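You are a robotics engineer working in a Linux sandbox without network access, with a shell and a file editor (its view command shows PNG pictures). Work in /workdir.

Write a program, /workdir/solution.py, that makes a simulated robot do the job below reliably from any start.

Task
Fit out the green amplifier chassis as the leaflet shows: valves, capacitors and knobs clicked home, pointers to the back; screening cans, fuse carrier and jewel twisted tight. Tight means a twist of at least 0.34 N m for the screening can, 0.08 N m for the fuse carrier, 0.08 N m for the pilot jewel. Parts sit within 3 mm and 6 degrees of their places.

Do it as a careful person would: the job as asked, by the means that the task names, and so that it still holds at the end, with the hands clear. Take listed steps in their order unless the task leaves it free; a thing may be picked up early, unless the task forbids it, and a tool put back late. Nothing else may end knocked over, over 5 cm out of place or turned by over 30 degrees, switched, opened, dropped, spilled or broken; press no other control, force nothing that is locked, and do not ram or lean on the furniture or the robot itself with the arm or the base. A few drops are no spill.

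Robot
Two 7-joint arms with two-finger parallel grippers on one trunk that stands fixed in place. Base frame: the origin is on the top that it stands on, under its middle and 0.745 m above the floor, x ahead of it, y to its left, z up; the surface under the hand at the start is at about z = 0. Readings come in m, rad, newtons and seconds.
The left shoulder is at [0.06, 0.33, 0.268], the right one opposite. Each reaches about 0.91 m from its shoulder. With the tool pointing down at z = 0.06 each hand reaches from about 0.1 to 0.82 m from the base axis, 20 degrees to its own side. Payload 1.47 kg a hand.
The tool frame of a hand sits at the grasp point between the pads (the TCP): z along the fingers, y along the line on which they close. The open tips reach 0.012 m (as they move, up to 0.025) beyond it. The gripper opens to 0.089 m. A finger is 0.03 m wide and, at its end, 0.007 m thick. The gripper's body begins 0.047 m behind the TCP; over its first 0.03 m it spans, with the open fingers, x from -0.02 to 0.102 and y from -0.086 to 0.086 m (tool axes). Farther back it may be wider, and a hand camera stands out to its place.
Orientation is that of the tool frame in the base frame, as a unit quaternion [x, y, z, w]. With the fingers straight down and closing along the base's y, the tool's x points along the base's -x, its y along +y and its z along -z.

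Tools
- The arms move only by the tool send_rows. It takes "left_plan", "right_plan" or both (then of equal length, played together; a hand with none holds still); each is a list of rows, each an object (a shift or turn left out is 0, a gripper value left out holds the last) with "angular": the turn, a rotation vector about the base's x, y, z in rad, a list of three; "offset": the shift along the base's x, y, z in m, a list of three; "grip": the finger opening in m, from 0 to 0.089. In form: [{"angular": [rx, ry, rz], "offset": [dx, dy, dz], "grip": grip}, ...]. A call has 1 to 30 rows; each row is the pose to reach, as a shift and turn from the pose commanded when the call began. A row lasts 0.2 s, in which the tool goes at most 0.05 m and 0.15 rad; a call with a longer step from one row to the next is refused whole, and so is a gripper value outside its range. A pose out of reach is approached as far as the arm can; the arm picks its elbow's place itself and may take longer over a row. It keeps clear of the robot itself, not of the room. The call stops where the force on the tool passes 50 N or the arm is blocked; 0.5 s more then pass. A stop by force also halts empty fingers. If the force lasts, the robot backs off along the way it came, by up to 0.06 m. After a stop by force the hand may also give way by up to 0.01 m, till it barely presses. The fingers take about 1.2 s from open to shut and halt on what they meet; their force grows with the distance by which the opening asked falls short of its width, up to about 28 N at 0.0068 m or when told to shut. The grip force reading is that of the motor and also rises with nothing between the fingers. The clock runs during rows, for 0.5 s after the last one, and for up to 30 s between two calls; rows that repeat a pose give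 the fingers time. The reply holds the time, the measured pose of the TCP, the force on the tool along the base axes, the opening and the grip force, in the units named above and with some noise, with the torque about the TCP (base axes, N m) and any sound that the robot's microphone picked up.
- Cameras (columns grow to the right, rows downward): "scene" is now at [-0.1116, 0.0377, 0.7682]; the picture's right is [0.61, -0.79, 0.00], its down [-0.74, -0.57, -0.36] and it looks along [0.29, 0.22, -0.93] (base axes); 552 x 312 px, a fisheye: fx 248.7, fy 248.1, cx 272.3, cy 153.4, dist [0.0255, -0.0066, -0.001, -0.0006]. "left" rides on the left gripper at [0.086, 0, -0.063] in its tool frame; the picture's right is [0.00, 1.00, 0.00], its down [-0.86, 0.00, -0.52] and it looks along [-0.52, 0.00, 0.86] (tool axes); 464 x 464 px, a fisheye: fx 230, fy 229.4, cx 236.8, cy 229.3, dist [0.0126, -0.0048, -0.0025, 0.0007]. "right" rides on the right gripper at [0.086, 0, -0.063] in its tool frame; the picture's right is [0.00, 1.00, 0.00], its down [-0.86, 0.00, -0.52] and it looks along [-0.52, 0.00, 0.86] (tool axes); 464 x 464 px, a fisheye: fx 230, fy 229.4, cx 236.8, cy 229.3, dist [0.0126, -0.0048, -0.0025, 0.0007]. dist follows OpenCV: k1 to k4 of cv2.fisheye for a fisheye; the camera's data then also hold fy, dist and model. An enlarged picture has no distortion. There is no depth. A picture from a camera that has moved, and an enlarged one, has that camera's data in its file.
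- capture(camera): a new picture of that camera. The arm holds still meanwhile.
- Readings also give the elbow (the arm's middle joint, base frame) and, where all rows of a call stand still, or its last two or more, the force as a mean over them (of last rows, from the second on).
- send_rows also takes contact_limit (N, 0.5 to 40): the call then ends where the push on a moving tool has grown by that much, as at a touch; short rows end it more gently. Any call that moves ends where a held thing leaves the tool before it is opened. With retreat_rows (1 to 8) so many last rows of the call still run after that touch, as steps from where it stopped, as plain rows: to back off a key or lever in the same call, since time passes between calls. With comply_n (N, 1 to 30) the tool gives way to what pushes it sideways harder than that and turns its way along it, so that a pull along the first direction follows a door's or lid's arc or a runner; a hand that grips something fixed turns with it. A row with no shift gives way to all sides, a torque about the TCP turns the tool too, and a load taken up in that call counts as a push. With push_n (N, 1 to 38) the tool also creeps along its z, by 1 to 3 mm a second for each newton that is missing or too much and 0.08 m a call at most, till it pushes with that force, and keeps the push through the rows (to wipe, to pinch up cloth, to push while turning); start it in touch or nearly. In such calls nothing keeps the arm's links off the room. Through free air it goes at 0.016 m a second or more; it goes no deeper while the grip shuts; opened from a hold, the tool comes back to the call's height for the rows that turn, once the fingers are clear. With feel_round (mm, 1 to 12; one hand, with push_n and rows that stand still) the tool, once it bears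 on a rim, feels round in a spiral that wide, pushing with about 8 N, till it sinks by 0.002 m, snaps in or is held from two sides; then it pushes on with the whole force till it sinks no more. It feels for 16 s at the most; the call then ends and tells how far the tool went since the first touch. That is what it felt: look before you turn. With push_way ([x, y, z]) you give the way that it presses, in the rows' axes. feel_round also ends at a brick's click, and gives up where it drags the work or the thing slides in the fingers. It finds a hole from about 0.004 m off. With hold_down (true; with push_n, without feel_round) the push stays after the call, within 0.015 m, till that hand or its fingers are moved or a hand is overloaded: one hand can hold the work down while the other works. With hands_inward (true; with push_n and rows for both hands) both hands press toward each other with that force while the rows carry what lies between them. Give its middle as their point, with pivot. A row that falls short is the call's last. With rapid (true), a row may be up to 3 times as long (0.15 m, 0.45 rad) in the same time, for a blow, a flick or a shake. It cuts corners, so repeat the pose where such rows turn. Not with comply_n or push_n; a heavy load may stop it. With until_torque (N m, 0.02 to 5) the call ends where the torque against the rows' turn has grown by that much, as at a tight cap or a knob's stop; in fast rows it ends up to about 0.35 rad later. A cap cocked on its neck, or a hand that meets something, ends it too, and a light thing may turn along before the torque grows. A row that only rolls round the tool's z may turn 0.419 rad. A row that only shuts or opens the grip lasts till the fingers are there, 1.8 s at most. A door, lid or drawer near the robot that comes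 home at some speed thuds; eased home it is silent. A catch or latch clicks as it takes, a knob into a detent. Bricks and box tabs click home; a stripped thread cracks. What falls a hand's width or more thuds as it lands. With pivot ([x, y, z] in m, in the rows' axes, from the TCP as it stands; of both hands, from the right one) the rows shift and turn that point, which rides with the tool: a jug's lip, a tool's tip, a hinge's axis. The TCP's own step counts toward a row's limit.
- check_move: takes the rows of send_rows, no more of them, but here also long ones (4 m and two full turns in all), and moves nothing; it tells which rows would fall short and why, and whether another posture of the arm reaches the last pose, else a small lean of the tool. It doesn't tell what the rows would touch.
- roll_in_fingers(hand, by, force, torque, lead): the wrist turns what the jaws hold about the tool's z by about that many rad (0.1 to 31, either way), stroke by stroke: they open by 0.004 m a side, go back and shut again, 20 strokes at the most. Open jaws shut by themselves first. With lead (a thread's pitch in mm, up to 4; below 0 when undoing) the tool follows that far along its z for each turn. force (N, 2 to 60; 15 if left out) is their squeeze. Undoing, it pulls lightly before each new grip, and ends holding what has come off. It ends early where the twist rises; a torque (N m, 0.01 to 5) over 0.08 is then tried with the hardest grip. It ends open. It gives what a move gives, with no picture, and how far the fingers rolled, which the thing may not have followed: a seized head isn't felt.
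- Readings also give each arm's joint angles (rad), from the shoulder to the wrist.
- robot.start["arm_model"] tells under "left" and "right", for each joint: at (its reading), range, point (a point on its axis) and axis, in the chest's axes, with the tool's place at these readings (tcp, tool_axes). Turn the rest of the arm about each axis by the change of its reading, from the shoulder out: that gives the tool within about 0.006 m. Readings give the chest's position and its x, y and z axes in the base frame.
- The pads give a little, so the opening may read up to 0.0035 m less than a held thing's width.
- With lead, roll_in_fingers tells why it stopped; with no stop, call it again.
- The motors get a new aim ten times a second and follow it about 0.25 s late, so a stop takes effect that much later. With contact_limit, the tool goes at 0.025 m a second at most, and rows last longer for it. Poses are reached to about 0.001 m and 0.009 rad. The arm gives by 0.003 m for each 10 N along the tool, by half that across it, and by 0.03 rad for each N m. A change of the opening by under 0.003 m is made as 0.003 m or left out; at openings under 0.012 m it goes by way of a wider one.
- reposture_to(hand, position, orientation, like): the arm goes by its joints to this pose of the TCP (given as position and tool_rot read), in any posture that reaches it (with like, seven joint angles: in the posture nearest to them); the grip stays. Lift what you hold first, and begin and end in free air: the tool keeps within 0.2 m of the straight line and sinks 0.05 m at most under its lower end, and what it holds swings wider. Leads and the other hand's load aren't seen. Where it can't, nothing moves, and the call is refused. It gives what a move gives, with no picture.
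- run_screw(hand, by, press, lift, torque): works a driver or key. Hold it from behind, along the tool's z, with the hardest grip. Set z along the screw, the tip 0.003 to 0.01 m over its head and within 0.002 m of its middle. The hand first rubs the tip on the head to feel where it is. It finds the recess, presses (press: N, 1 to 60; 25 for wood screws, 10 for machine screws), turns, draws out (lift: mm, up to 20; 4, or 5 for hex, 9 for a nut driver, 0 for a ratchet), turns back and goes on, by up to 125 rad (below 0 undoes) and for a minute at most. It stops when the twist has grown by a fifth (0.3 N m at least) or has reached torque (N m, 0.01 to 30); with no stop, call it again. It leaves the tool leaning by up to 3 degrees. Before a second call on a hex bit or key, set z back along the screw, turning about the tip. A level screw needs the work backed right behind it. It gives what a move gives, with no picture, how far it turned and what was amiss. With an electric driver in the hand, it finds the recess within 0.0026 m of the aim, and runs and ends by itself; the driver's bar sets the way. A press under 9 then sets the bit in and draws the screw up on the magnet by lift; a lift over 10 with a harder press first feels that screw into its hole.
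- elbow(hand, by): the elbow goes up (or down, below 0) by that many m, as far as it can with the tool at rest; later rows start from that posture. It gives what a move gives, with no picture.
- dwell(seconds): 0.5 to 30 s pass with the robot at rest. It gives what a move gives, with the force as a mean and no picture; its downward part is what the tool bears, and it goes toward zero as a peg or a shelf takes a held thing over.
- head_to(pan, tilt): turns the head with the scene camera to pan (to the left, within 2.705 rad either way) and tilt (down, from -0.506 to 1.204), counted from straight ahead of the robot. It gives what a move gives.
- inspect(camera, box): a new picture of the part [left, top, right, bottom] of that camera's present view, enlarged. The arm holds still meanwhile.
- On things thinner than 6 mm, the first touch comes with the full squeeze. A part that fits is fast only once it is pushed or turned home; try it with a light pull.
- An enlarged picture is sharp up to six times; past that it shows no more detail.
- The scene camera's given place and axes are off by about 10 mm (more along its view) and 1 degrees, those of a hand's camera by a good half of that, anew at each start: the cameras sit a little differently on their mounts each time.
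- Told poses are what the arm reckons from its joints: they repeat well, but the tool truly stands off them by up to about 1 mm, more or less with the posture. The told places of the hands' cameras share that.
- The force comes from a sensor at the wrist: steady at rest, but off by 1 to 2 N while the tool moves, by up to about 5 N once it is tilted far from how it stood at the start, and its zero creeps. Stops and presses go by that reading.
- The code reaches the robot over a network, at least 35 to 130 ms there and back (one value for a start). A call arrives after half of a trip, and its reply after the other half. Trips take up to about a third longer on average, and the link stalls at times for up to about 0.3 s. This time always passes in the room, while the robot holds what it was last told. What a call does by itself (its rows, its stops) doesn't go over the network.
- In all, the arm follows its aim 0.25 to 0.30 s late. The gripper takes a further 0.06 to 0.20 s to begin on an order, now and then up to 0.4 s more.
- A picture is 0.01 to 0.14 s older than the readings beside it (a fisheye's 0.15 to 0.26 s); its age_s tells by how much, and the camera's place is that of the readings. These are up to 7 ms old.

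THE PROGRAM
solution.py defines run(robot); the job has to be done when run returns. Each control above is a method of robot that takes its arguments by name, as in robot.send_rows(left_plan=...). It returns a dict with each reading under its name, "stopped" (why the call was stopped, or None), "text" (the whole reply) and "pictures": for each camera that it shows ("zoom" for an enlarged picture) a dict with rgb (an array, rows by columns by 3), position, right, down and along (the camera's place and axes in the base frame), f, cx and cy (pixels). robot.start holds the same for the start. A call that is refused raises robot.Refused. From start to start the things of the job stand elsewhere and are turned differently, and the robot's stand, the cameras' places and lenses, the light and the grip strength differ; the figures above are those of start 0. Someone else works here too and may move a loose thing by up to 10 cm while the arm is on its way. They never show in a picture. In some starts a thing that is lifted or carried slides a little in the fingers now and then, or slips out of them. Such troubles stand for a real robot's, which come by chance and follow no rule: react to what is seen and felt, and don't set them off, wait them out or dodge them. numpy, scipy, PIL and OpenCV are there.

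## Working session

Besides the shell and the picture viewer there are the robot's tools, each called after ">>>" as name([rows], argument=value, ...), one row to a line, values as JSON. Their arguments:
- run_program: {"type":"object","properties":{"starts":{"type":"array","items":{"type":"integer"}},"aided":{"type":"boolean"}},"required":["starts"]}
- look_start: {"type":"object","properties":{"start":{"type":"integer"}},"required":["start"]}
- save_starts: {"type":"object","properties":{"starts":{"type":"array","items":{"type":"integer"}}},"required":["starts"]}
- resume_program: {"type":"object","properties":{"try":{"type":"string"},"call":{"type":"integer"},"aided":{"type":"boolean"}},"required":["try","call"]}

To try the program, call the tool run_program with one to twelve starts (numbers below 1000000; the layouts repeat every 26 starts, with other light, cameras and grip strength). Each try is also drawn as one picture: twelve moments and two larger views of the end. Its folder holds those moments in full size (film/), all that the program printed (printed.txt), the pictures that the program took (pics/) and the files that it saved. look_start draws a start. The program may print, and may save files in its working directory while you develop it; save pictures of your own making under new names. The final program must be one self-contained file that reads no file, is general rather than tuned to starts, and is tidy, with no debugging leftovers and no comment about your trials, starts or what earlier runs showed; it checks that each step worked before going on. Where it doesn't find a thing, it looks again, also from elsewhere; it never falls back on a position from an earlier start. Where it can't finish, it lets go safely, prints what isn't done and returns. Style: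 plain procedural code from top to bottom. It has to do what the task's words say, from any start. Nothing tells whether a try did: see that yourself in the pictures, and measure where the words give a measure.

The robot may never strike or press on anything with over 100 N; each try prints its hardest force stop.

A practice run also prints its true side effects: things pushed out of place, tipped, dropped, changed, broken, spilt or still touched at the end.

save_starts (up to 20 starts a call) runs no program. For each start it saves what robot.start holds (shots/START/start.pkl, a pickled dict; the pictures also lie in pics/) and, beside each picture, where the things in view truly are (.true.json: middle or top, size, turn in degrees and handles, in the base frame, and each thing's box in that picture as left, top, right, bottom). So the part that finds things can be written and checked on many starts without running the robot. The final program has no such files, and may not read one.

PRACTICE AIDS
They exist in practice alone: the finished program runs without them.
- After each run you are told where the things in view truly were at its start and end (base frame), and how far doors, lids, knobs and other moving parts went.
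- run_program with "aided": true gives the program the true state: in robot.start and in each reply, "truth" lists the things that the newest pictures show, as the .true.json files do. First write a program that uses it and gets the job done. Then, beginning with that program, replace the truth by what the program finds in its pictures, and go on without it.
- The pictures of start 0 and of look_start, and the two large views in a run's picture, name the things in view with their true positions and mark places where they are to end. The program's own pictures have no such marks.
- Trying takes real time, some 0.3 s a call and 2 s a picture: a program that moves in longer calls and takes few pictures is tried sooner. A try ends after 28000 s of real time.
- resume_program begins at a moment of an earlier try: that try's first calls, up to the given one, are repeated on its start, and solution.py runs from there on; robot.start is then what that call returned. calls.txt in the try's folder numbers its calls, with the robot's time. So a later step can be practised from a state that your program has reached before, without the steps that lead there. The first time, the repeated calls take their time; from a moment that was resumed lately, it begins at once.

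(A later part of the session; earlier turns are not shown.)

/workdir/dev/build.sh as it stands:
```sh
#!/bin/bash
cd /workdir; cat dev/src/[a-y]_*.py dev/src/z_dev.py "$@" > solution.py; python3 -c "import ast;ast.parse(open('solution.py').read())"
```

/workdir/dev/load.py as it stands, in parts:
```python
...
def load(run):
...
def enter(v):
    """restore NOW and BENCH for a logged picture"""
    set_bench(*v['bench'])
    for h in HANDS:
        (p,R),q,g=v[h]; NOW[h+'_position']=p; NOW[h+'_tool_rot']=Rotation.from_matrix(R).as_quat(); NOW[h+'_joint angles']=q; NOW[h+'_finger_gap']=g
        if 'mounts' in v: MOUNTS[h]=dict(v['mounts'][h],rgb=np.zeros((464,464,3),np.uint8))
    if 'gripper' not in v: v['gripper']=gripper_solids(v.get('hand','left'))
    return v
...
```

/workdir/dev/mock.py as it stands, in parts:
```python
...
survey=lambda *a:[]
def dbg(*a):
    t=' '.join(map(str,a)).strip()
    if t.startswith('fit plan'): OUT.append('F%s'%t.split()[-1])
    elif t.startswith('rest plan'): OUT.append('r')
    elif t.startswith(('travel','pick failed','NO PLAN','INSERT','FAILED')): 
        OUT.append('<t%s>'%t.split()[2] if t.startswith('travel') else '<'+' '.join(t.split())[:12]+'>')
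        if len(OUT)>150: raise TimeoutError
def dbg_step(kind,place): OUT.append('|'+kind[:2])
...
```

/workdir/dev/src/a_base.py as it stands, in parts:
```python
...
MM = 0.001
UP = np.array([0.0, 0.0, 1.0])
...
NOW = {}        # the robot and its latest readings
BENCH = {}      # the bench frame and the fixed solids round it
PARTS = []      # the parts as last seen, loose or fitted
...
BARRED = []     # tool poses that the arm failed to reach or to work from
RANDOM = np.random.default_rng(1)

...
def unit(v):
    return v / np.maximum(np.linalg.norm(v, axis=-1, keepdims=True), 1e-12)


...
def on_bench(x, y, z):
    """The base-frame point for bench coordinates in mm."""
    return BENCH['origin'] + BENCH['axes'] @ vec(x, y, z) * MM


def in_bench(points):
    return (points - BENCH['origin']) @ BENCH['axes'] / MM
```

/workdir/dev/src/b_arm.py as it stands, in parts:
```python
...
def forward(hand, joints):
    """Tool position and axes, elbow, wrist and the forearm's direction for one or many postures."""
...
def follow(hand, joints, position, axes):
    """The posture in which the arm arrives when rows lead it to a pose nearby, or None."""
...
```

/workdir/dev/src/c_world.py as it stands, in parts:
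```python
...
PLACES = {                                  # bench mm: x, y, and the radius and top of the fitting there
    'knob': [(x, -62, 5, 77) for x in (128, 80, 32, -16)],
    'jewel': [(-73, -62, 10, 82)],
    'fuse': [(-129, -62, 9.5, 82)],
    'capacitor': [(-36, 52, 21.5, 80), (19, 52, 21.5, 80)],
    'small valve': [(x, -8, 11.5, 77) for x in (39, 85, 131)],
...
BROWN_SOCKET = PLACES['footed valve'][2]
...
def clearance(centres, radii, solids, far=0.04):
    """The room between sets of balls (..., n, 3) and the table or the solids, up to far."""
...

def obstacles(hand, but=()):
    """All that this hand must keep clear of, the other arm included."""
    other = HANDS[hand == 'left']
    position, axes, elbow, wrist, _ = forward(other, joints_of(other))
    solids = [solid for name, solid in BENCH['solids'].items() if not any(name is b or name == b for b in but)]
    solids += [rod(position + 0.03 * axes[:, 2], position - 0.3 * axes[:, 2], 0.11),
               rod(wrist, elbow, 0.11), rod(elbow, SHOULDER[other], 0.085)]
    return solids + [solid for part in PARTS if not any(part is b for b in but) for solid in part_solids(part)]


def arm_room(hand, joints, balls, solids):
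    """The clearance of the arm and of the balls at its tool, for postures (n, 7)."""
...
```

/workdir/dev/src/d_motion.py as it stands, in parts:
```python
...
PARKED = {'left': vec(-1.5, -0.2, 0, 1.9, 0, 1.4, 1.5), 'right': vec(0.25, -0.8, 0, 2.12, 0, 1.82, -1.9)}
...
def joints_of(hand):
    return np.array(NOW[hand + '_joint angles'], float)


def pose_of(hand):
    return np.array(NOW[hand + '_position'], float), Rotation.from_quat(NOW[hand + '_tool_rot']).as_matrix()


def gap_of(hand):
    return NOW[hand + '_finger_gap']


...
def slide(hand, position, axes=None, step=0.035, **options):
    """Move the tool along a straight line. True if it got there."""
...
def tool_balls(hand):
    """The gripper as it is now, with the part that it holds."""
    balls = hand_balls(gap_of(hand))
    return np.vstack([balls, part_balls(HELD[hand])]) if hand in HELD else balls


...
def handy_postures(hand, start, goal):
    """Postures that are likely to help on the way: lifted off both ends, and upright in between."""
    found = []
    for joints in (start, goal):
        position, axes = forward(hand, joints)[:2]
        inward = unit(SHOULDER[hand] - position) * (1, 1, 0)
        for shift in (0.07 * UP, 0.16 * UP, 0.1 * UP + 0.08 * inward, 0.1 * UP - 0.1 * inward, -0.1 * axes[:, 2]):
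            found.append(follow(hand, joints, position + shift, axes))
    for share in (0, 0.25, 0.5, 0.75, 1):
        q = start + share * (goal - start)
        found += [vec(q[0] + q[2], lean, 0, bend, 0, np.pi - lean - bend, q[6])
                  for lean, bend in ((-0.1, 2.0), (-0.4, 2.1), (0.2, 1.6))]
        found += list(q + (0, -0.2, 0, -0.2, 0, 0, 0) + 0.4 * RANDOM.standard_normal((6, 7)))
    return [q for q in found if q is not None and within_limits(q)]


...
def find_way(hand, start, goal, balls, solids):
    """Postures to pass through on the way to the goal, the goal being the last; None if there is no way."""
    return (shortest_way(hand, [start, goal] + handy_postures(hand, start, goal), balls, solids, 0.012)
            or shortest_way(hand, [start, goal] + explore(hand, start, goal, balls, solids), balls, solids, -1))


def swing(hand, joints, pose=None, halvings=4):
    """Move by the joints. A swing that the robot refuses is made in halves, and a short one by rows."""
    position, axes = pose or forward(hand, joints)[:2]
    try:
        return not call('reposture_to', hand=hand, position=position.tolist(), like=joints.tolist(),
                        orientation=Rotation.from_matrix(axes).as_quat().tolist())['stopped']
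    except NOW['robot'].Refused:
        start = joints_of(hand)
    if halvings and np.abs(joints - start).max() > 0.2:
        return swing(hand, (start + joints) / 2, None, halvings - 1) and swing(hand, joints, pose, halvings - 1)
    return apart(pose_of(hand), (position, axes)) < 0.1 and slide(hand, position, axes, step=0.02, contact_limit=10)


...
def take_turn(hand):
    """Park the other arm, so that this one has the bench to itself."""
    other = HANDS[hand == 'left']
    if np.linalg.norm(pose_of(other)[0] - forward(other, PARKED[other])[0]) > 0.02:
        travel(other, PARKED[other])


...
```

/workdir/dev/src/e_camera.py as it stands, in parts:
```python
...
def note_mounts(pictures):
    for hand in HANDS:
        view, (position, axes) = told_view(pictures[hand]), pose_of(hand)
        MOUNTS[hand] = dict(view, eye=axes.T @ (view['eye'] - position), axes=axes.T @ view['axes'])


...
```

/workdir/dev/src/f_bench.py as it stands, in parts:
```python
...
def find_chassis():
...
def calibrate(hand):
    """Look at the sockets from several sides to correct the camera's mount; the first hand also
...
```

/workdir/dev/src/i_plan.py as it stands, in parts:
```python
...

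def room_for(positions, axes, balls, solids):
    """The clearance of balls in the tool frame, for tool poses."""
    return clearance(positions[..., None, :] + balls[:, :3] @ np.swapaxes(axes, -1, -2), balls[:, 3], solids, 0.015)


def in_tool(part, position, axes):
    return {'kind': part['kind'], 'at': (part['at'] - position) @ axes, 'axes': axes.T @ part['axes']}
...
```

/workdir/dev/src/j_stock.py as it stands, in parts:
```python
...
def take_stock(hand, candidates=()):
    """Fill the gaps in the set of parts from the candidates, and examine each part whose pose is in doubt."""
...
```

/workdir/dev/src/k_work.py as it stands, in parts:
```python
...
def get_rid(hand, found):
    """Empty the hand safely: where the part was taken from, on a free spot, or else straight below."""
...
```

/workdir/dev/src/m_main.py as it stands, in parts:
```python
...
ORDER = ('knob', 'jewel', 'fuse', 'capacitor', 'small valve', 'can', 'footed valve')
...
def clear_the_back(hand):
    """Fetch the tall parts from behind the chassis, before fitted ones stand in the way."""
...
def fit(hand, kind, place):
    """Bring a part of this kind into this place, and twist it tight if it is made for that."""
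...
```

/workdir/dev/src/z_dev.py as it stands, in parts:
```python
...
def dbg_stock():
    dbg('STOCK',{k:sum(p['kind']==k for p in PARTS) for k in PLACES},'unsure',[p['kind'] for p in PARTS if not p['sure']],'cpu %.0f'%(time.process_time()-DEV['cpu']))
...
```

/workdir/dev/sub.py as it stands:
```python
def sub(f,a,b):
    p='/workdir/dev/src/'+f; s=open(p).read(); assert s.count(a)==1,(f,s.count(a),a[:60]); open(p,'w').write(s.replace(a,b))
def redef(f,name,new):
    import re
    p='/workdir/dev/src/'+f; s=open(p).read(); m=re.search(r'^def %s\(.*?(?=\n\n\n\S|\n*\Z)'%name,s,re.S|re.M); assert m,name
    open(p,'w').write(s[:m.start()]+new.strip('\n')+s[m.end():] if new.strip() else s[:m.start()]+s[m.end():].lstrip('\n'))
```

```bash
cd /workdir; cat dev/src/k_work.py dev/src/l_twist.py dev/src/m_main.py dev/src/z_dev.py
```

```text
# ---------------------------------------------------------------- handling

ENTRY = {                                   # mm above its seat at which a part first meets its fitting
    'knob': 13, 'jewel': 18, 'fuse': 19, 'capacitor': 18, 'small valve': 8, 'can': 63, 'footed valve': 14,
}
TWISTED = {                                 # mm above its seat at which a part rests when it is ready to be turned
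    'jewel': 4.5, 'fuse': 5, 'can': 3,
}


def holding(hand):
    """Whether the fingers are still as far apart as the part is wide."""
    return gap_of(hand) > HELD[hand]['width'] - 0.005


def bar(way):
    BARRED.append((way['position'], way['axes']))


def carried(hand):
    return in_base(HELD[hand], *pose_of(hand))


def grip_to(hand, gap):
    if abs(gap_of(hand) - gap) > 0.002:
        set_grip(hand, gap)


def back_out(hand, back):
    """Draw the tool straight back, with the robot's own guard against a touch."""
    return slide(hand, pose_of(hand)[0] + back, step=0.015)


def lift(hand, back):
    """Raise what the hand holds into free air: straight up if there is room, or else the way the hand came."""
    (position, axes), solids = pose_of(hand), obstacles(hand)
    for rise in (0.07 * UP, 0.045 * UP, back + 0.02 * UP, back):
        joints = follow(hand, joints_of(hand), position + rise, axes)
        way = position + np.linspace(0.3, 1, 6)[:, None] * rise
        if (joints is not None and arm_room(hand, joints[None], tool_balls(hand), solids)[0] > 0.005
                and room_for(way, axes, hand_balls(gap_of(hand)), solids).min() > 0):
            break
    slide(hand, position + min(0.012, rise[2]) * UP, step=0.006)
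    slide(hand, position + rise, step=0.015)
    return rise


def still_there(hand, part):
    """Whether the part still lies as it was seen, judged from just before it."""
    view = close_view(hand, part)
    if not view or outline(view, part) is None:
        return True
    fit = rate([view], refine([view], part, (0.003, 0.003, 0.0003, 0.01, 0.01, 0.1)))
    shift, telling = middle_of(fit) - middle_of(part), 0 if part['kind'] == 'knob' else 2
    dbg_fit('before', fit, [view], shift=shift)
    return (merit(fit) > -0.9 and np.linalg.norm(shift) < 0.0045
            and fit['axes'][:, telling] @ part['axes'][:, telling] > 0.99)


def pick(hand, part, found):
    """Take the part as planned and lift it. False if the hand comes away empty."""
    position, axes, back = found['position'], found['axes'], found['back']
    grip_to(hand, found['gap'])
    if not go_and_settle(hand, found['joints'], (position + back, axes)):
        bar(found)
        return False
    part['examined'] = False
    if not still_there(hand, part) and np.linalg.norm(part.get('doubted', np.inf) - middle_of(part)) > 0.003:
        part['doubted'] = middle_of(part)
        return False
    if slide(hand, position, axes, step=0.02, contact_limit=6):
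        set_grip(hand, 0)
        dbg('  gripped %.1f of %.1f' % (gap_of(hand) / MM, found['width'] / MM), NOW[hand + '_ft_force'], 'off', (pose_of(hand)[0] - position) / MM)
        if -0.004 < gap_of(hand) - found['width'] < 0.003:
            HELD[hand] = dict(found['held'], width=found['width'], seen=part)
            forget(part)
            found['rise'] = lift(hand, back)
            return still_held(hand)
        set_grip(hand, min(0.089, max(found['gap'], gap_of(hand) + 0.006)))
    dbg('  pick failed', (pose_of(hand)[0] - position) / MM, NOW[hand + '_ft_force'])
    bar(found)
    back_out(hand, position + back - pose_of(hand)[0])
    return False


def still_held(hand):
    """Whether the part is still in the hand. If it is not, it is noted as lying somewhere below."""
    if not holding(hand):
        call('dwell', seconds=2)
    if gap_of(hand) > 0.004:
        return True
    print('The %s slipped out of the fingers.' % HELD[hand]['kind'])
    dbg('  SLIPPED at', in_bench(pose_of(hand)[0]).round())
    lying = placed(HELD[hand]['kind'], middle_of(carried(hand)), about_y(np.pi / 2))
    leave(hand, dict(lying, at=lying['at'] + (floor_under(lying['at']) - corners_of(lying)[:, 2].min()) * UP))
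    return False


def leave(hand, pose, **state):
    """Note that the held part now has this pose."""
    part = HELD.pop(hand)['seen']
    part.update(at=pose['at'], axes=pose['axes'], **state)
    PARTS.append(part)
    return part


def let_go(hand, back, **state):
    pose = carried(hand)
    set_grip(hand, min(0.089, HELD[hand]['width'] + LET_GO))
    part = leave(hand, pose, **state)
    back_out(hand, back)
    return part


def poses_in_hand(hand):
    """The pose of the part in the hand as it was taken and as the camera sees it now, the likelier first."""
    part, (position, axes) = carried(hand), pose_of(hand)
    view = close_view(hand, part)
    if not view:
        return [HELD[hand]] * 2
    starts = [placed(part['kind'], middle_of(part) + axes @ vec(x, 0, z) * MM, part['axes'])
              for x, z in ((0, 0), (5, 0), (-5, 0), (0, 6), (0, -6))]
    fits = [rate([view], refine([view], start, (0.003, 0.0005, 0.003, 0.02, 0.15, 0.02), axes=axes)) for start in starts]
    fit = max(fits, key=lambda fit: fit['sharp'] - 12 * np.linalg.norm(middle_of(fit) - middle_of(part)))
    seen, was = dict(HELD[hand], **in_tool(fit, position, axes)), rate([view], part)
    dbg_fit('in hand', fit, [view], was=was, axes=axes)
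    return [seen, HELD[hand]] if fit['sharp'] > was['sharp'] + 0.15 else [HELD[hand], seen]


def put_down(hand, put):
    """Carry the held part to where the plan puts it, lower it till it touches and let it go."""
    position, axes, back = put['position'], put['axes'], put['back']
    arrived = travel(hand, put['joints'], (position + back, axes))
    if not still_held(hand):
        return
    if not arrived or not slide(hand, position + 0.012 * UP, axes, step=0.015):
        bar(put)
        return
    for _ in range(3):
        slide(hand, position - 0.003 * UP, axes, step=0.003, contact_limit=4)
        if pose_of(hand)[0][2] < position[2] + 0.002:
            break
    dbg('  put down', (pose_of(hand)[0] - position) / MM, NOW[hand + '_ft_force'])
    if still_held(hand):
        let_go(hand, back)


def get_rid(hand, found):
    """Empty the hand safely: where the part was taken from, on a free spot, or else straight below."""
    if hand in HELD and 'rise' in found:
        joints = follow(hand, found['joints'], found['position'] + found['rise'], found['axes'])
        put_down(hand, dict(found, joints=found['joints'] if joints is None else joints, back=found['rise']))
    for _ in range(3):
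        if hand in HELD:
            held, spots = HELD[hand], free_spots(hand, carried(hand))
            put = way_to_put(hand, held, held['width'], rests(hand, held, held['width'], spots), obstacles(hand))
            if put:
                put_down(hand, put)
    if hand in HELD:
        slide(hand, pose_of(hand)[0] * (1, 1, 0), step=0.01, contact_limit=6)
        let_go(hand, 0.06 * UP)


def press(hand, force, **options):
    """Push straight down with this force for a moment. True if something was heard to snap home."""
    reply = send(hand, [{'offset': [0, 0, 0]}] * 8, push_n=force, push_way=[0, 0, -1], **options)
    dbg('  press', force, 'at', in_bench(carried(hand)['at']).round(1) if hand in HELD else '', NOW[hand + '_ft_force'], reply['stopped'] or '', heard(reply))
    return 'snap' in heard(reply)


def heard(reply):
    return ' '.join(line for line in reply['text'].splitlines() if line.startswith('heard'))


def push_home(hand, goal):
    """Push the held part from just over its fitting into it. True once it has snapped in, or for a part
    that is twisted, once it lies deep enough."""
    kind = goal['kind']

    def height():
        return (carried(hand)['at'] - goal['at'])[2] / MM

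    for _ in range(20):
        before = height()
        if press(hand, 6, comply_n=1):
            return True
        if before - height() < 1.5 or not holding(hand):
            break
    if kind in TWISTED:
        return holding(hand) and height() < TWISTED[kind] + 5
    return holding(hand) and (press(hand, 14, comply_n=1) or press(hand, 26) or press(hand, 26))


def insert(hand, put):
    """Bring the held part over its place and into it. False, with the part still held or lost, if it fails."""
    goal = put['goal']
    arrived = go_and_settle(hand, put['joints'], (put['position'] + put['back'], put['axes']))
    if not still_held(hand) or not arrived or not holding(hand):
        return False
    guesses = poses_in_hand(hand)
    for attempt in range(8):
        HELD[hand] = guesses[attempt == 1]
        position, axes = tool_for(HELD[hand], goal)
        aside = 0.002 * about_z(2.1 * attempt + (attempt > 4)) @ unit(axes[:, 0] * (1, 1, 0)) * (attempt > 1)
        over = position + aside + (ENTRY[goal['kind']] + 4) * MM * UP
        slide(hand, over, axes, step=0.012, contact_limit=8)
        if apart(pose_of(hand), (vec(*over[:2], pose_of(hand)[0][2]), axes)) > 0.004:
            break
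        if push_home(hand, goal):
            return True
        if not still_held(hand):
            return False
        slide(hand, vec(*pose_of(hand)[0][:2], over[2]), step=0.01)
    slide(hand, put['position'] + put['back'], put['axes'], step=0.015)
    return False


# ---------------------------------------------------------------- twisting

TWIST_GRIP = {'jewel': 5, 'fuse': 21, 'can': 55}        # mm up the part at which the fingertips hold it


def grip_from_above(hand, part, yaws, sweep):
    """Take hold of a part that stands in its place, with room to turn it clockwise."""
    width = 2 * max(radius for radius, _, _ in HULLS[part['kind']]) * MM
    position = part['at'] + (TWIST_GRIP[part['kind']] * MM + fingertip(width)) * UP
    balls, solids, ways = hand_balls(width + 0.008), obstacles(hand, [part]), []
    for yaw in yaws:
        axes = about_z(BENCH['yaw'] + yaw) @ about_y(np.pi)
        way = way_in(hand, position, axes, balls, solids, [0.05 * UP])
        if way:
            joints = way['joints'] + np.linspace(0, sweep, 7)[:, None] * JOINT_SIGN[hand] * np.eye(7)[6]
            if within_limits(joints).all():
                room = room_for(position, axes @ about_z(vec(0, sweep)), balls, solids).min()
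                ways.append(dict(way, cost=way['cost'] - 100 * min(room, 0.005)))
    if not ways:
        return False
    way = min(ways, key=lambda way: way['cost'])
    grip_to(hand, width + 0.008)
    if not travel(hand, way['joints'], (position + way['back'], way['axes'])):
        bar(way)
        return False
    if slide(hand, position, way['axes'], step=0.02, contact_limit=6):
        NOW['idle torque'] = NOW[hand + '_torque'][2]
        set_grip(hand, 0)
        dbg('  gripped for the twist %.1f of %.1f' % (gap_of(hand) / MM, width / MM), NOW[hand + '_ft_force'], joints_of(hand))
        if abs(gap_of(hand) - width) < 0.003:
            return True
        set_grip(hand, width + 0.008)
    back_out(hand, position + way['back'] - pose_of(hand)[0])
    return False


def screw_in(hand, part):
    """Roll the jewel or the fuse carrier in the fingers until the twist rises."""
    if not any(grip_from_above(hand, part, np.arange(12) * np.pi / 6, 1.0) for _ in range(4)):
        return False
    tight = False
    for _ in range(5):
        reply = call('roll_in_fingers', hand=hand, by=8.0, lead=1.5, torque=0.12, force=15)
        dbg('  roll', in_bench(pose_of(hand)[0]).round(1), reply['text'].split('chest axes')[-1][60:].replace('\n', ' | ')[-200:])
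        tight = 'twist' in reply['text']
        if tight:
            break
    back_out(hand, 0.05 * UP)
    return tight


def twist_can(hand, part):
    """Turn the can clockwise, pressing it down at first, until the wrist feels more than the twist asked."""
    strokes = 0
    for _ in range(9):
        if not grip_from_above(hand, part, np.radians([45, 225, 35, 215, 55, 235]), 1.75):
            continue
        load = NOW[hand + '_torque'][2] - NOW['idle torque']
        wanted = (0.42, 0.39, 0.38, 0.37, 0.36)[min(strokes, 4)]
        R0 = pose_of(hand)[1]
        reply = send(hand, [{'angular': [0, 0, -0.125 * k]} for k in range(1, 15)],
                     until_torque=max(0.05, wanted - load), **({} if strokes else {'push_n': 5}))
        dbg('  twist', strokes, 'load %.2f turned %.2f tq %.2f' % (load, turn_between(R0, pose_of(hand)[1])[2], NOW[hand + '_torque'][2] - NOW['idle torque']), in_bench(pose_of(hand)[0]).round(1), 'TIGHT' if reply['stopped'] else '', heard(reply), dbg_yaw(hand, part))
        set_grip(hand, 0.038)
        back_out(hand, 0.05 * UP)
        if strokes and 'torque' in (reply['stopped'] or ''):
            return True
        strokes += 1
    return False


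# ---------------------------------------------------------------- the job

ORDER = ('knob', 'jewel', 'fuse', 'capacitor', 'small valve', 'can', 'footed valve')


def move_aside(hand, part, found):
    dbg('  rest plan', part['kind'], in_bench(middle_of(part)).round(), 'cost %.1f' % found['cost'], '->', in_bench(middle_of(found['put']['goal'])).round(), found['put']['goal']['axes'][:, 2].round(1))
    part['moves'] = part.get('moves', 0) + 1
    if pick(hand, part, found):
        put_down(hand, found['put'])
        get_rid(hand, found)


def make_room(hand, parts):
    """Move a loose neighbour away from parts that the hand cannot get at. False if there is none to move."""
    others = [(np.linalg.norm(middle_of(other) - middle_of(part)), other) for part in parts for other in PARTS
              if other is not part and not other.get('fitted') and other['kind'] != 'small valve']
    for gap, other in sorted(others, key=lambda pair: pair[0]):
        found = gap < 0.13 and plan_rest(hand, other)
        if found:
            move_aside(hand, other, found)
            return True
    return False


def clear_the_back(hand):
    """Fetch the tall parts from behind the chassis, before fitted ones stand in the way."""
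    for part in [part for part in PARTS if part['kind'] in ORDER[3:]]:
        for _ in range(3):
            x, y, _ = in_bench(middle_of(part))
            found = y > 85 and abs(x) < 200 and any(part is other for other in PARTS) and plan_rest(hand, part)
            if found:
                move_aside(hand, part, found)
                take_stock(hand)


def candidates_for(hand, kind, place):
    """The loose parts that belong in this place. If none is known, the bench is searched again."""
    for side in (None, UP, unit(on_bench(0, -500, 1000) - on_bench(0, 0, 0))):
        take_stock(hand, () if side is None else survey(hand, side))
        parts = [part for part in loose(kind) if part['brown'] == (place == BROWN_SOCKET)]
        if parts:
            break
    return parts


def choose(hand, parts, place):
    """The part to take next and the plan for it: into the place if that is easy enough, or else to a
    better spot on the bench."""
    plans = [(part, plan_fit(hand, part, place)) for part in parts if part['sure'] or part.get('moves', 0) > 1]
    plans = [(found['cost'] - 1.5 * part.get('moves', 0), part, dict(found, fits=True)) for part, found in plans if found]
    if min([cost for cost, _, _ in plans], default=np.inf) > 2.2:
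        others = [(part, plan_rest(hand, part)) for part in parts]
        plans += [(1.5 + 0.5 * found['cost'] + part.get('moves', 0), part, found) for part, found in others if found]
    return min(plans, key=lambda option: option[0], default=(0, None, None))[1:]


def fit(hand, kind, place):
    """Bring a part of this kind into this place, and twist it tight if it is made for that."""
    BARRED.clear()
    for _ in range(20):
        parts = candidates_for(hand, kind, place)
        part, found = choose(hand, parts, place)
        if not found:
            dbg('  NO PLAN', len(parts), len(BARRED))
            if not parts or not (BARRED or make_room(hand, parts)):
                return False
            BARRED.clear()
        elif not found.get('fits'):
            move_aside(hand, part, found)
        else:
            dbg('  fit plan', in_bench(middle_of(part)).round(), 'cost %.1f' % found['cost'], 'lean %.0f' % np.degrees(np.arccos(min(1, -found['held']['axes'][2, 2]))))
            if pick(hand, part, found):
                if insert(hand, found['put']):
                    break
                dbg('  INSERT FAILED')
                bar(found['put'])
                get_rid(hand, found)
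    else:
        return False
    let_go(hand, found['put']['back'], fitted=True, examined=True)
    part.update(at=on_bench(*place[:2], SEATED[kind] + TWISTED.get(kind, 0)), axes=found['put']['goal']['axes'])
    BARRED.clear()
    return kind not in TWISTED or (twist_can if kind == 'can' else screw_in)(hand, part)


def run(robot):
    NOW.update(robot.start, robot=robot)
    note_mounts(robot.start['pictures'])
    hand = 'left'
    if not find_chassis():
        print('Nothing is done: the chassis was not found.')
        return
    take_turn(hand)
    if not (calibrate(hand) or calibrate(hand)):
        print('Nothing is done: the sockets could not be measured.')
        return
    take_stock(hand, survey(hand, UP))
    if len(PARTS) < sum(map(len, PLACES.values())):
        dbg_stock()
        take_stock(hand, survey(hand, unit(on_bench(0, -500, 1000) - on_bench(0, 0, 0))))
    dbg_stock()
    clear_the_back(hand)
    undone = []
    for kind in ORDER:
        for place in PLACES[kind]:
            dbg_step(kind, place)
            if not fit(hand, kind, place):
                undone.append(kind)
                dbg('FAILED', kind)
    travel(hand, PARKED[hand])
    print('Not done: ' + ', '.join(undone) if undone else 'All parts are fitted.')
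import pickle, time, traceback
np.set_printoptions(precision=2, suppress=True, linewidth=170)
LOG=[]; DEV={'n':0,'out':open('dbg.txt','w'),'ims':[],'cpu':time.process_time()}
KIND={'pointer knob':'knob','pilot jewel':'jewel','fuse carrier':'fuse','tall can capacitor':'capacitor','small glass valve':'small valve','screening can':'can','black-footed valve':'footed valve','brown-footed valve':'footed valve'}
def dbg(*a):
    print('%4d %6.1f'%(DEV['n'],NOW.get('clock',0)),*a,file=DEV['out'],flush=True)
_call=call
def call(name, **a):
    q0={h:joints_of(h) for h in HANDS}; DEV['n']+=1
    try: r=_call(name,**a)
    except Exception as e:
        DEV['refused']=DEV.get('refused',0)+1; DEV['n']-=1
        if name!='reposture_to': dbg('REFUSED',name,str(e)[:200])
        raise
    if name=='reposture_to':
        h=a['hand']; err=np.abs(joints_of(h)-a['like']).max()
        if err>0.5 or r['stopped']: dbg('  SWING %s dq %.2f err %.2f'%(h,np.abs(q0[h]-a['like']).max(),err),(1000*(pose_of(h)[0]-a['position'])).round(1),r['stopped'] or '')
    elif r.get('stopped'): dbg('  STOP',name,r['stopped'][:160])
    if heard(r) and 'push_n' not in a: dbg('  HEARD',name,heard(r))
    return r
def dbg_keep(view,tag,**k):
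    if view is None: return None
    v={a:b for a,b in view.items() if a!='rgb'}; v.update(k); v['tag']=tag; v['png']=cv2.imencode('.png',view['rgb'])[1]; v['truth']=NOW.get('truth'); v['clock']=NOW['clock']; v['n']=DEV['n']
    for h in HANDS: v[h]=(pose_of(h),joints_of(h),gap_of(h))
    v['bench']=(BENCH['origin'],BENCH['yaw']); v['solids']=dict(BENCH['solids']); v['parts']=[dict(p) for p in PARTS]; v['held']=dict(HELD.get('left',{}))
    v['mounts']={h:{a:b for a,b in m.items() if a!='rgb'} for h,m in MOUNTS.items()}; LOG.append(v); return view
def dbg_pictures(pictures,wides):
    for p,c in pictures: dbg_keep(p,'tile',point=c)
    for w in wides: dbg_keep(w,'wide')
    dbg('survey',len(pictures),'tiles; leaflet','leaflet foot' in BENCH['solids'])
def dbg_err(p,axes=None):
    T=[t for t in NOW.get('truth') or [] if KIND.get(t['name'])==p['kind']]
    m=middle_of(p)+(p['axes'][:,0]*0.0023 if p['kind']=='knob' else 0)
    if not T: return ''
    t=min(T,key=lambda t:np.linalg.norm(m-t['centre'])); e=(m-t['centre'])/MM
    return 'err %s tilt %.0f/%d'%((e if axes is None else e@axes).round(1),np.degrees(np.arccos(np.clip(p['axes'][2,2],-1,1))),t['tilt'])
def dbg_fit(tag,fit,views,shift=None,was=None,axes=None):
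    s='  %s %s %s sc %.0f col %.2f sh %.2f %s'%(tag,fit['kind'],in_bench(middle_of(fit)).round(),fit['score'],fit['colour'],fit['sharp'],dbg_err(fit,axes))+(' vote %.1f'%fit['vote'] if tag[0]=='e' and 'vote' in fit else '')
    if shift is not None: s+=' shift %s'%(shift/MM).round(1)
    if was is not None: s+=' | moved %s rot %s was sh %.2f %s'%(((middle_of(fit)-middle_of(was))@axes/MM).round(1),np.degrees(turn_between(was['axes'],fit['axes'])@axes).round(1),was['sharp'],dbg_err(was,axes))
    dbg(s); w=views[-1]; im=w['rgb'].copy()
    for p,c in ((was,(0,255,255)),(fit,(255,255,0))):
        o=p and outline(w,p)
        if o:
            for u in project(w,o[0]): cv2.circle(im,tuple(np.int32(u*16).tolist()),10,c,-1,cv2.LINE_AA,4)
    cv2.putText(im,'%d %s'%(DEV['n'],tag),(3,18),0,0.6,(255,255,0),1,cv2.LINE_AA); DEV['ims'].append((DEV['n'],tag,cv2.imencode('.jpg',im[:,:,::-1])[1]))
def dbg_stock():
    dbg('STOCK',{k:sum(p['kind']==k for p in PARTS) for k in PLACES},'unsure',[p['kind'] for p in PARTS if not p['sure']],'cpu %.0f'%(time.process_time()-DEV['cpu']))
def dbg_step(kind,place):
    dbg('STEP',kind,place[:2],'ref',DEV.get('refused',0),'cpu %.0f'%(time.process_time()-DEV['cpu']))
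    DEV.setdefault('states',{})[DEV['n']]=pickle.dumps((dict(BENCH),PARTS,MOUNTS,kind,place))
_run=run
def run(robot):
    try: _run(robot)
    except Exception:
        dbg(traceback.format_exc()); print(traceback.format_exc()[-400:])
    finally:
        pickle.dump(LOG,open('log.pkl','wb')); pickle.dump(DEV['ims'],open('ims.pkl','wb')); pickle.dump(DEV.get('states'),open('states.pkl','wb'))

def dbg_yaw(hand,part):
    if not NOW.get('truth'): return ''
    call('capture',camera=hand); T=[t for t in NOW.get('truth') or [] if t['name']=='screening can']
    return min(T,key=lambda t:np.linalg.norm(middle_of(part)-t['centre']))['yaw'] if T else ''
```

```bash
cd /workdir; cat dev/mock.py; cat dev/rep.py; cat dev/sub.py
```

```text
"""kinematic stand-in for the robot: tests planning and travel over the layouts"""
exec(open('/workdir/dev/load.py').read()); exec(open('/workdir/dev/lay.py').read())
v=enter(load('022_start0')[0]); M={}; OUT=[]
class Robot:
    class Refused(Exception): pass
    def reply(s,stopped=None,text=''):
        p,R=forward('left',M['q'])[:2]
        return {'left_joint angles':M['q'],'left_position':p,'left_tool_rot':Rotation.from_matrix(R).as_quat(),'left_finger_gap':M['gap'],'stopped':stopped,'text':text,'left_ft_force':[0,0,0],'left_torque':[0,0,0]}
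    def dwell(s,seconds): return s.reply()
    def roll_in_fingers(s,**k): M['gap']+=0.008; return s.reply(text='twist')
    def reposture_to(s,hand,position,like,orientation):
        q=follow(hand,np.array(like),np.array(position),Rotation.from_quat(orientation).as_matrix())
        if q is None: OUT.append('ref'); raise s.Refused()
        M['q']=q; M['n']+=1; return s.reply()
    def send_rows(s,left_plan,push_n=None,until_torque=None,**k):
        p,R=forward('left',M['q'])[:2]
        if until_torque: return s.reply('torque')
        if push_n:
            h=HELD['left']; d=carried('left')['at'][2]-(SEATED[h['kind']]+TWISTED.get(h['kind'],0))*MM; left_plan=[{'offset':[0,0,-min(d,0.02)]}]
        for r in left_plan:
            if 'grip' in r: M['gap']=r['grip'] or M['width']
            else:
                q=follow('left',M['q'],p+r.get('offset',0),turn(r.get('angular',[0,0,0]))@R)
                if q is None: OUT.append('short'); break
                M['q']=q
        return s.reply(text='heard: snap' if push_n and d<0.02 and h['kind'] not in TWISTED else '')
_pick=pick
def pick(hand,part,found): M['width']=found['width']; return _pick(hand,part,found)
_gfa=grip_from_above
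def grip_from_above(hand,part,*a):
    M['width']=2*max(r for r,_,_ in HULLS[part['kind']])*MM; ok=_gfa(hand,part,*a)
    if not ok: OUT.append('NOTWIST')
    return ok
close_view=lambda *a:None
def examine(hand,part):
    if not look_at(hand,middle_of(part),0.19,UP,[part]): OUT.append('NOLOOK')
    a=part['axes']
    if part.get('moves'):
        if a[2,2]>0.5: part.update(axes=frame(UP,a[:,0]),at=vec(*part['at'][:2],floor_under(part['at'])))
    part.update(examined=True,sure=True,real=True); part.setdefault('brown',False); return True
survey=lambda *a:[]
def dbg(*a):
    t=' '.join(map(str,a)).strip()
    if t.startswith('fit plan'): OUT.append('F%s'%t.split()[-1])
    elif t.startswith('rest plan'): OUT.append('r')
    elif t.startswith(('travel','pick failed','NO PLAN','INSERT','FAILED')): 
        OUT.append('<t%s>'%t.split()[2] if t.startswith('travel') else '<'+' '.join(t.split())[:12]+'>')
        if len(OUT)>150: raise TimeoutError
def dbg_step(kind,place): OUT.append('|'+kind[:2])
WAYS=[]
_fw=find_way
def find_way(hand,start,goal,balls,solids):
    w=_fw(hand,start,goal,balls,solids)
    if w is None and not(WAYS and np.allclose(WAYS[-1][0],start)): WAYS.append((start,goal,balls,solids))
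    return w
def scatter(rng):
    """the other worker: shift parts by up to 10 cm onto level ground"""
    for p in PARTS:
        if p['kind']=='small valve' or p['axes'][2,2]>0.9 and p['kind']=='footed valve' or rng.random()>0.35: continue
        for _ in range(30):
            a=rng.uniform(0,6.3); m=middle_of(p)+rng.uniform(0.03,0.1)*vec(np.cos(a),np.sin(a),0)
            ax=p['axes'] if p['kind']=='knob' or abs(p['axes'][2,2])>0.9 else frame(p['axes'][:,2]*(1,1,0))
            n=placed(p['kind'],m,about_z(rng.uniform(-0.5,0.5))@ax); F={floor_under(c) for c in corners_of(n)}
            if len(F)>1 or max(F)>0.02: continue
            n['at']=n['at']+UP*(max(F)-corners_of(n)[:,2].min()); b=part_balls(n)
            if min(distance(b[:,:3],s).min() for s in obstacles('left',[p,'board','label']))>0.008: p.update(n); break
def play(s,flip,seed=None):
    PARTS[:]=layout(s,flip); HELD.clear(); OUT.clear(); t0=time.time(); hand='left'
    M.update(q=vec(-0.9,-0.5,0.5,2.08,0.28,1.55,2.7),gap=0.088,n=0); NOW['robot']=Robot(); NOW.update(NOW['robot'].reply()); NOW['right_joint angles']=PARKED['right']
    if seed is not None: scatter(np.random.default_rng(seed))
    for p in PARTS: p.update(examined=True,sure=True,real=True); p.setdefault('brown',False)
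    clear_the_back(hand)
    for kind in ORDER:
        for place in PLACES[kind]:
            dbg_step(kind,place)
            if [p for p in loose(kind) if p['brown']==(place==BROWN_SOCKET)] and not fit(hand,kind,place): OUT.append('!!FAILED %s'%[(in_bench(middle_of(p)).round(),p['axes'][:,2].round(1)) for p in loose(kind)])
    print(s,flip,seed,'%.0fs'%(time.time()-t0),M['n'],''.join(OUT),flush=True)
if __name__=='__main__':
    for a in sys.argv[1:]:
        try: play(*map(int,a.split(',')))
        except TimeoutError: print(a,'STUCK',''.join(OUT)[:300],flush=True)
        pickle.dump(WAYS,open('/workdir/dev/ways_%s.pkl'%sys.argv[1],'wb'))
import sys,re
f='/workdir/runs/%s/dbg.txt'%sys.argv[1]; a=int(sys.argv[2]) if len(sys.argv)>2 else 0; b=int(sys.argv[3]) if len(sys.argv)>3 else 1e9; full=len(sys.argv)>4
out=[]; last=None
def nums(s): return [float(x) for x in re.findall(r'-?\d+\.?\d*(?:e-?\d+)?',s)]
for l in open(f):
    try: n=int(l[:4])
    except: out.append(l.rstrip()); continue
    if not a<=n<=b: continue
    t=re.sub(r'\s+',' ',l[11:].strip()).replace('[ ','[').replace('. ',' ').replace('.]',']')
    k=t.split()[0]
    if not full:
        if k in('examine','before'):
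            e=re.search(r'err \[(.*?)\]',t); sh=float(re.search(r'sh (\S+)',t)[1])
            if t.startswith('examine 0') and sh>0.7: continue
            if sh>0.7 and (not e or max(map(abs,nums(e[1])))<1.6) and not t.startswith('examine 3'): continue
        if k=='STOP' and 'changed by as much' in t: continue
        if k=='gripped' and 'twist' not in t:
            v=nums(t)
            if abs(v[0]-v[1])<1.5 and max(map(abs,v[2:5]))<3: continue
        if k=='gripped' and 'twist' in t: t=t[:40]
        if k=='in':
            e=re.findall(r'err \[(.*?)\] tilt (\d+)/(\d+)',t)
            if not e or (max(map(abs,nums(e[-1][0])))<2.5 and int(e[-1][2])<3): continue
        if k=='roll' and 'twist' not in t or (k=='STOP' and 'twist at' in t) or 'for the twist' in t: continue
        if k=='put' and max(map(abs,nums(t)))<3: continue
    if k=='press':
        v=nums(t); s='%d:%.1f%s'%(v[0],v[3],'*' if 'snap' in t else '')+(' '+t[t.rindex(']')+1:] if t[t.rindex(']')+1:].replace('heard: snap','').strip() else '')
        if v[0]>20 and len(v)>6: s+='(%.0f %.0f F%.0f %.0f)'%(v[1],v[2],v[4],v[5])
        if last=='press': out[-1]+=' '+s; continue
        t='press (%.1f %.1f) '%(v[1],v[2])+s
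    if k=='twist':
        v=nums(t); s='%.2f:%.2f'%(v[0],v[1])
        if not full and last=='twist':
            out[-1]=' '.join(out[-1].split()[:2]+out[-1].split()[2:][-7:])+' '+s; continue
        if not full: t='twist '+s
    if k=='REFUSED' and last==k: out[-1]+='+'; continue
    if k=='roll': t=re.sub(r'\].*?fingers','] ',t)[:110]
    if k=='STEP': t=t[:t.index('cpu')]
    if not full and k in('fit','press','rest') and out and len(out[-1])<130 and last in('STEP','fit','rest'): out[-1]+=' | '+t[:170].replace('plan ',''); last=k; continue
    out.append('%d %s'%(n,t[:170])); last=k
print('\n'.join(out))
def sub(f,a,b):
    p='/workdir/dev/src/'+f; s=open(p).read(); assert s.count(a)==1,(f,s.count(a),a[:60]); open(p,'w').write(s.replace(a,b))
def redef(f,name,new):
    import re
    p='/workdir/dev/src/'+f; s=open(p).read(); m=re.search(r'^def %s\(.*?(?=\n\n\n\S|\n*\Z)'%name,s,re.S|re.M); assert m,name
    open(p,'w').write(s[:m.start()]+new.strip('\n')+s[m.end():] if new.strip() else s[:m.start()]+s[m.end():].lstrip('\n'))
```

```bash
cd /workdir; export OMP_NUM_THREADS=1; cat dev/load.py | head -40; ls dev/ways_*.pkl; bash dev/build.sh; (timeout 400 python3 dev/mock.py 21,0 21,1 21,0,1 21,1,2 | cut -c1-420) 
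```

```text
import glob,pickle,json,sys,time
exec(''.join(open(f).read() for f in sorted(glob.glob('/workdir/dev/src/[a-y]_*.py'))))
np.set_printoptions(precision=3,suppress=True,linewidth=170)
def std_bench(s): set_bench(vec(0.4555,0.2494,0)+(0.0355*vec(1,1,0) if s%26==2 else 0),np.radians(-135))
def load(run):
    L=pickle.load(open(f'/workdir/runs/{run}'+'/log.pkl','rb'))
    for v in L:
        if 'png' in v: v['rgb']=cv2.imdecode(v['png'],1)
    for v in L:
        for p in v.get('parts',[])+[v.get('part') or {},v.get('held') or {}]:
            if p.get('kind') in('black valve','brown valve'): p['kind']='footed valve'
    if run.startswith('021'):
        for v in L:
            o,y=v['bench']; v['eye']=v['eye']+(o[2]-0.0011)*v['left'][0][1][:,2]; v['bench']=(o*(1,1,0),y)
    return L
def montage(ims,cols,out='/workdir/dev/v.png',scale=1):
    ims=[cv2.resize(np.ascontiguousarray(i),None,fx=scale,fy=scale,interpolation=cv2.INTER_AREA) if scale!=1 else i for i in ims]
    h=max(i.shape[0] for i in ims); w=max(i.shape[1] for i in ims); M=np.zeros((-(-len(ims)//cols)*h,cols*w,3),np.uint8)
    for k,i in enumerate(ims): r,c=divmod(k,cols); M[r*h:r*h+i.shape[0],c*w:c*w+i.shape[1]]=i if i.ndim==3 else i[...,None]
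    cv2.imwrite(out,M[:,:,::-1])
def draw_solid(im,v,solid,col=(255,255,0)):
    m,ax,h=solid
    if len(h)==3:
        import itertools
        for a in range(3):
            for s in itertools.product((1,-1),repeat=2):
                P=np.zeros((12,3)); P[:,a]=np.linspace(-1,1,12); P[:,[i for i in range(3) if i!=a]]=s; P=m+(P*h)@ax.T
                if ((P-v['eye'])@v['axes'][:,2]>0.02).all(): cv2.polylines(im,[(project(v,P)*16).astype(np.int32)],False,col,1,cv2.LINE_AA,4)
    else:
        t=np.linspace(0,6.3,40)
        for s in (1,-1):
            P=m+np.c_[h[0]*np.cos(t),h[0]*np.sin(t),s*h[1]+0*t]@ax.T
            if ((P-v['eye'])@v['axes'][:,2]>0.02).all(): cv2.polylines(im,[(project(v,P)*16).astype(np.int32)],False,col,1,cv2.LINE_AA,4)
def ray(v,uv):
    x=(uv[0]-v['cx'])/v['f']; y=(uv[1]-v['cy'])/v.get('fy',v['f']) if v.get('model') else (uv[1]-v['cy'])/v['f']
    if v.get('model'):
        td=np.hypot(x,y); t=td
        for _ in range(8): t=td/np.polyval([*v['dist'][::-1],1],t*t)
        return v['axes']@vec(np.sin(t)*x/td,np.sin(t)*y/td,np.cos(t))
    return v['axes']@unit(vec(x,y,1))
21 0 None 32s 106 r|knF0|knF0|knF0|knF15|je|furF45|car<t0><t1><t2><t0>F0|carF52|smF0|smF0|smF0|caF0|caF38|carF60|foF60|forF60|foF0
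21 1 None 17s 99 r|knF0|knF0|knF0|knF8|je|furF45|caF60|carF52|smF0|smF0|smF0|caF45|caF60|carF60|foF45|foF45|foF0
21 0 1 28s 117 r|knF0|knF0|knF0|knF0|je|furF45|car<t0><t1><t2>F0|carF52short|smF0|smF0|smF0|caF0|caF60|carF60|foF60|forF60|foF0
21 1 2 19s 103 r|knF0|knF0|knF0|knF0|je|furF45|caF60|carF53|smF0|smF0|smF0|caF60|carF0|carF60|foF45|foF45|foF0ls: cannot access 'dev/ways_*.pkl': No such file or directory
```

```bash
cd /workdir; export OMP_NUM_THREADS=1; cat > dev/t30.py <<'E'
exec(open('/workdir/dev/load.py').read())
v=enter(load('022_start0')[0])
W=pickle.load(open('dev/ways_21,0.pkl','rb'))
for s,g,b,so in W:
    print(s.round(2),g.round(2),len(b))
    for q in (s,g):
        p,R=forward('left',q)[:2]
        print('  tcp',in_bench(p).round(),'z',(R[:,2]@BENCH['axes']).round(2),'room',arm_room('left',q[None],b,so))
        r=[arm_room('left',q[None],b,[x])[0] for x in so]; k=np.argsort(r)[:3]
        print('    ',[(round(r[i],4),in_bench(so[i][0]).round(),(so[i][2]/MM).round()) for i in k])
E
python3 dev/t30.py | cut -c1-300
```

```text
[ 1.36  0.87 -0.27  1.43 -0.23  1.82  2.71] [ 0.76 -0.12  0.41  2.37 -0.09  0.9   1.76] 59
  tcp [291.  81.  73.] z [-0.61 -0.61 -0.5 ] room [0.004]
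     [(np.float64(0.0043), array([280.,  70.,  44.]), array([18., 35.])), (np.float64(0.0307), array([504., 240., 558.]), array([110., 165.])), (np.float64(0.0364), array([ -0., -20.,   6.]), array([400., 140.,   6.]))]
  tcp [355.  48. 162.] z [-0.12  0.03 -0.99] room [0.04]
     [(np.float64(0.04), array([ -0., -20.,   6.]), array([400., 140.,   6.])), (np.float64(0.04), array([-326., -148.,    6.]), array([55., 10.,  6.])), (np.float64(0.04), array([ 0., -0., 31.]), array([160.,  85.,  31.]))]
[ 1.35  0.92 -0.18  1.32 -0.22  1.9   2.77] [ 1.21 -0.06  0.04  2.3  -0.14  0.93  1.89] 59
  tcp [331.  81.  73.] z [-0.61 -0.61 -0.5 ] room [0.004]
     [(np.float64(0.0043), array([320.,  70.,  44.]), array([18., 35.])), (np.float64(0.0229), array([504., 240., 558.]), array([110., 165.])), (np.float64(0.0364), array([ -0., -20.,   6.]), array([400., 140.,   6.]))]
  tcp [395.  48. 162.] z [-0.12  0.03 -0.99] room [0.04]
     [(np.float64(0.04), array([ -0., -20.,   6.]), array([400., 140.,   6.])), (np.float64(0.04), array([-326., -148.,    6.]), array([55., 10.,  6.])), (np.float64(0.04), array([ 0., -0., 31.]), array([160.,  85.,  31.]))]
```

```bash
cd /workdir; export OMP_NUM_THREADS=1; cat > /tmp/e1.py <<'E'
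exec(open('/workdir/dev/sub.py').read())
redef('d_motion.py','travel','''
def withdraw(hand):
    """If the tool stands close to something, slide it straight out to where it has more room."""
    (position, axes), balls, solids = pose_of(hand), tool_balls(hand), obstacles(hand)
    least, options = room_for(position, axes, balls, solids), []
    for direction in (UP, unit(UP - axes[:, 2]), -axes[:, 2]) if least < 0.01 else ():
        for length in (0.015, 0.03, 0.045, 0.065):
            way = position + np.linspace(0, length, 8)[:, None] * direction
            joints = follow(hand, joints_of(hand), way[-1], axes)
            if joints is not None and room_for(way, axes, balls, solids).min() > least - 0.0015:
                options.append((min(0.013, arm_room(hand, joints[None], balls, solids)[0]) - 0.02 * length, way[-1]))
    room, goal = max(options, key=lambda option: option[0], default=(-1, None))
    if room > least:
        slide(hand, goal, axes, step=0.015)


def travel(hand, goal, pose=None):
    """Take the arm through free air to a posture, and to the exact tool pose if one is given."""
    gap = gap_of(hand)
    for effort in range(3):
        withdraw(hand)
        way = find_way(hand, joints_of(hand), goal, tool_balls(hand), obstacles(hand))
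        if way is not None and all(swing(hand, q) for q in way[:-1]) and swing(hand, goal, pose):
            return True
        dbg('  travel failed', effort, 'no way' if way is None else len(way), joints_of(hand).round(2), goal.round(2))
        if gap_of(hand) < gap - 0.005:
            break
    return False
''')
# room_for belongs with the other clearance helpers
redef('i_plan.py','room_for','')
sub('c_world.py','def obstacles(hand, but=()):','''def room_for(positions, axes, balls, solids):
    """The clearance of balls in the tool frame, for tool poses."""
    return clearance(positions[..., None, :] + balls[:, :3] @ np.swapaxes(axes, -1, -2), balls[:, 3], solids, 0.015)


def obstacles(hand, but=()):''')
redef('m_main.py','run','''
def name_of(kind, place):
    if kind == 'footed valve':
        return 'the brown-footed valve' if place == BROWN_SOCKET else 'a black-footed valve'
    return {'jewel': 'the pilot jewel', 'fuse': 'the fuse carrier', 'can': 'a screening can'}.get(kind, 'a ' + kind)


def try_to_fit(hand, kind, place):
    """Fit a part. If the robot refuses a call, empty the hand and try once more."""
    for _ in range(2):
        try:
            return fit(hand, kind, place)
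        except NOW['robot'].Refused as refusal:
            print('The robot refused a call:', refusal)
            get_rid(hand, {})
    return False


def run(robot):
    NOW.update(robot.start, robot=robot)
    note_mounts(robot.start['pictures'])
    hand = 'left'
    if not find_chassis():
        print('Nothing is done: the chassis was not found.')
        return
    take_turn(hand)
    if not (calibrate(hand) or calibrate(hand)):
        print('Nothing is done: the sockets could not be measured.')
        return
    take_stock(hand, survey(hand, UP))
    if len(PARTS) < sum(map(len, PLACES.values())):
        dbg_stock()
        take_stock(hand, survey(hand, unit(on_bench(0, -500, 1000) - on_bench(0, 0, 0))))
    dbg_stock()
    clear_the_back(hand)
    undone = []
    for kind in ORDER:
        for place in PLACES[kind]:
            dbg_step(kind, place)
            if (kind == 'can' and ('small valve', place) in undone) or not try_to_fit(hand, kind, place):
                undone.append((kind, place))
                dbg('FAILED', kind)
    travel(hand, PARKED[hand])
    print('Not done: ' + ', '.join(name_of(*step) for step in undone) if undone else 'All parts are fitted.')
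''')
E
python3 /tmp/e1.py; bash dev/build.sh; (timeout 400 python3 dev/mock.py 21,0  21,0,1 | cut -c1-420) 
```

```text
21 0 None 27s 107 r|knF0|knF0|knF0|knF15|je|furF45|car<t0><t1>F0|carF52|smF0|smF0|smF0|caF0|caF38|carF60|foF60|forF60|foF0
21 0 1 45s 113 r|knF0|knF0|knF0|knF0|je|furF53|car<t0><t1><t2><t0><t1><t2><t0><t1><t2><t0><t1><t2>F0|carF52|smF0|smF0|smF0|caF0|caF45|carF60|foF60|forF60|foF0
```

```bash
cd /workdir; export OMP_NUM_THREADS=1; python3 dev/t30.py | cut -c1-300 | head -20
```

```text
[ 1.36  0.93 -0.26  1.27 -0.22  1.92  2.69] [ 0.76 -0.12  0.41  2.37 -0.09  0.9   1.76] 59
  tcp [309.  99.  88.] z [-0.61 -0.61 -0.5 ] room [0.011]
     [(np.float64(0.0109), array([280.,  70.,  44.]), array([18., 35.])), (np.float64(0.0156), array([504., 240., 558.]), array([110., 165.])), (np.float64(0.04), array([ 0., -0., 31.]), array([160.,  85.,  31.]))]
  tcp [355.  48. 162.] z [-0.12  0.03 -0.99] room [0.04]
     [(np.float64(0.04), array([ -0., -20.,   6.]), array([400., 140.,   6.])), (np.float64(0.04), array([-326., -148.,    6.]), array([55., 10.,  6.])), (np.float64(0.04), array([ 0., -0., 31.]), array([160.,  85.,  31.]))]
```

```bash
cd /workdir; export OMP_NUM_THREADS=1; cat > /tmp/e2.py <<'E'
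exec(open('/workdir/dev/sub.py').read())
sub('a_base.py',"RANDOM =","TRAIL = []      # the postures that the arms have swung through\nRANDOM =")
sub('d_motion.py','''    """Postures that are likely to help on the way: lifted off both ends, and upright in between."""
    found = []''','''    """Postures that are likely to help on the way: the last ones used, ones lifted off both ends, and
    upright ones in between."""
    found = TRAIL[-6:]''')
sub('d_motion.py','''    position, axes = pose or forward(hand, joints)[:2]
    try:''','''    position, axes = pose or forward(hand, joints)[:2]
    TRAIL.append(joints)
    try:''')
E
python3 /tmp/e2.py; bash dev/build.sh; (timeout 400 python3 dev/mock.py 21,0  21,0,1 21,0,3| cut -c1-420) 
```

```text
21 0 None 23s 105 r|knF0|knF0|knF0|knF15|je|furF60|carF0|carF52|smF0|smF0|smF0|caF0|caF38|carF60|foF60|forF60|foF0
21 0 1 76s 114 r|knF0|knF0|knF0|knF0|je|furF45|car<t0><t1><t2><t0><t1><t2><t0><t1><t2><t0><t1><t2><t0><t1><t2>NOLOOKF0<t0><t1><t2>F0<t0><t1><t2>F0<t0><t1><t2>F0<t0><t1><t2>F0<t0><t1><t2>F0|carF52short|smF0|smF0|smF0|caF0|caF60|carF60|foF60|forF52|foF0
21 0 3 18s 100 r|knF0|knF0|knF7|knF23|je|furF60|carF0|carrF38|smF0|smF0|smF0|caF0|caF38|caF60|foF52|foF60|foF0
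```

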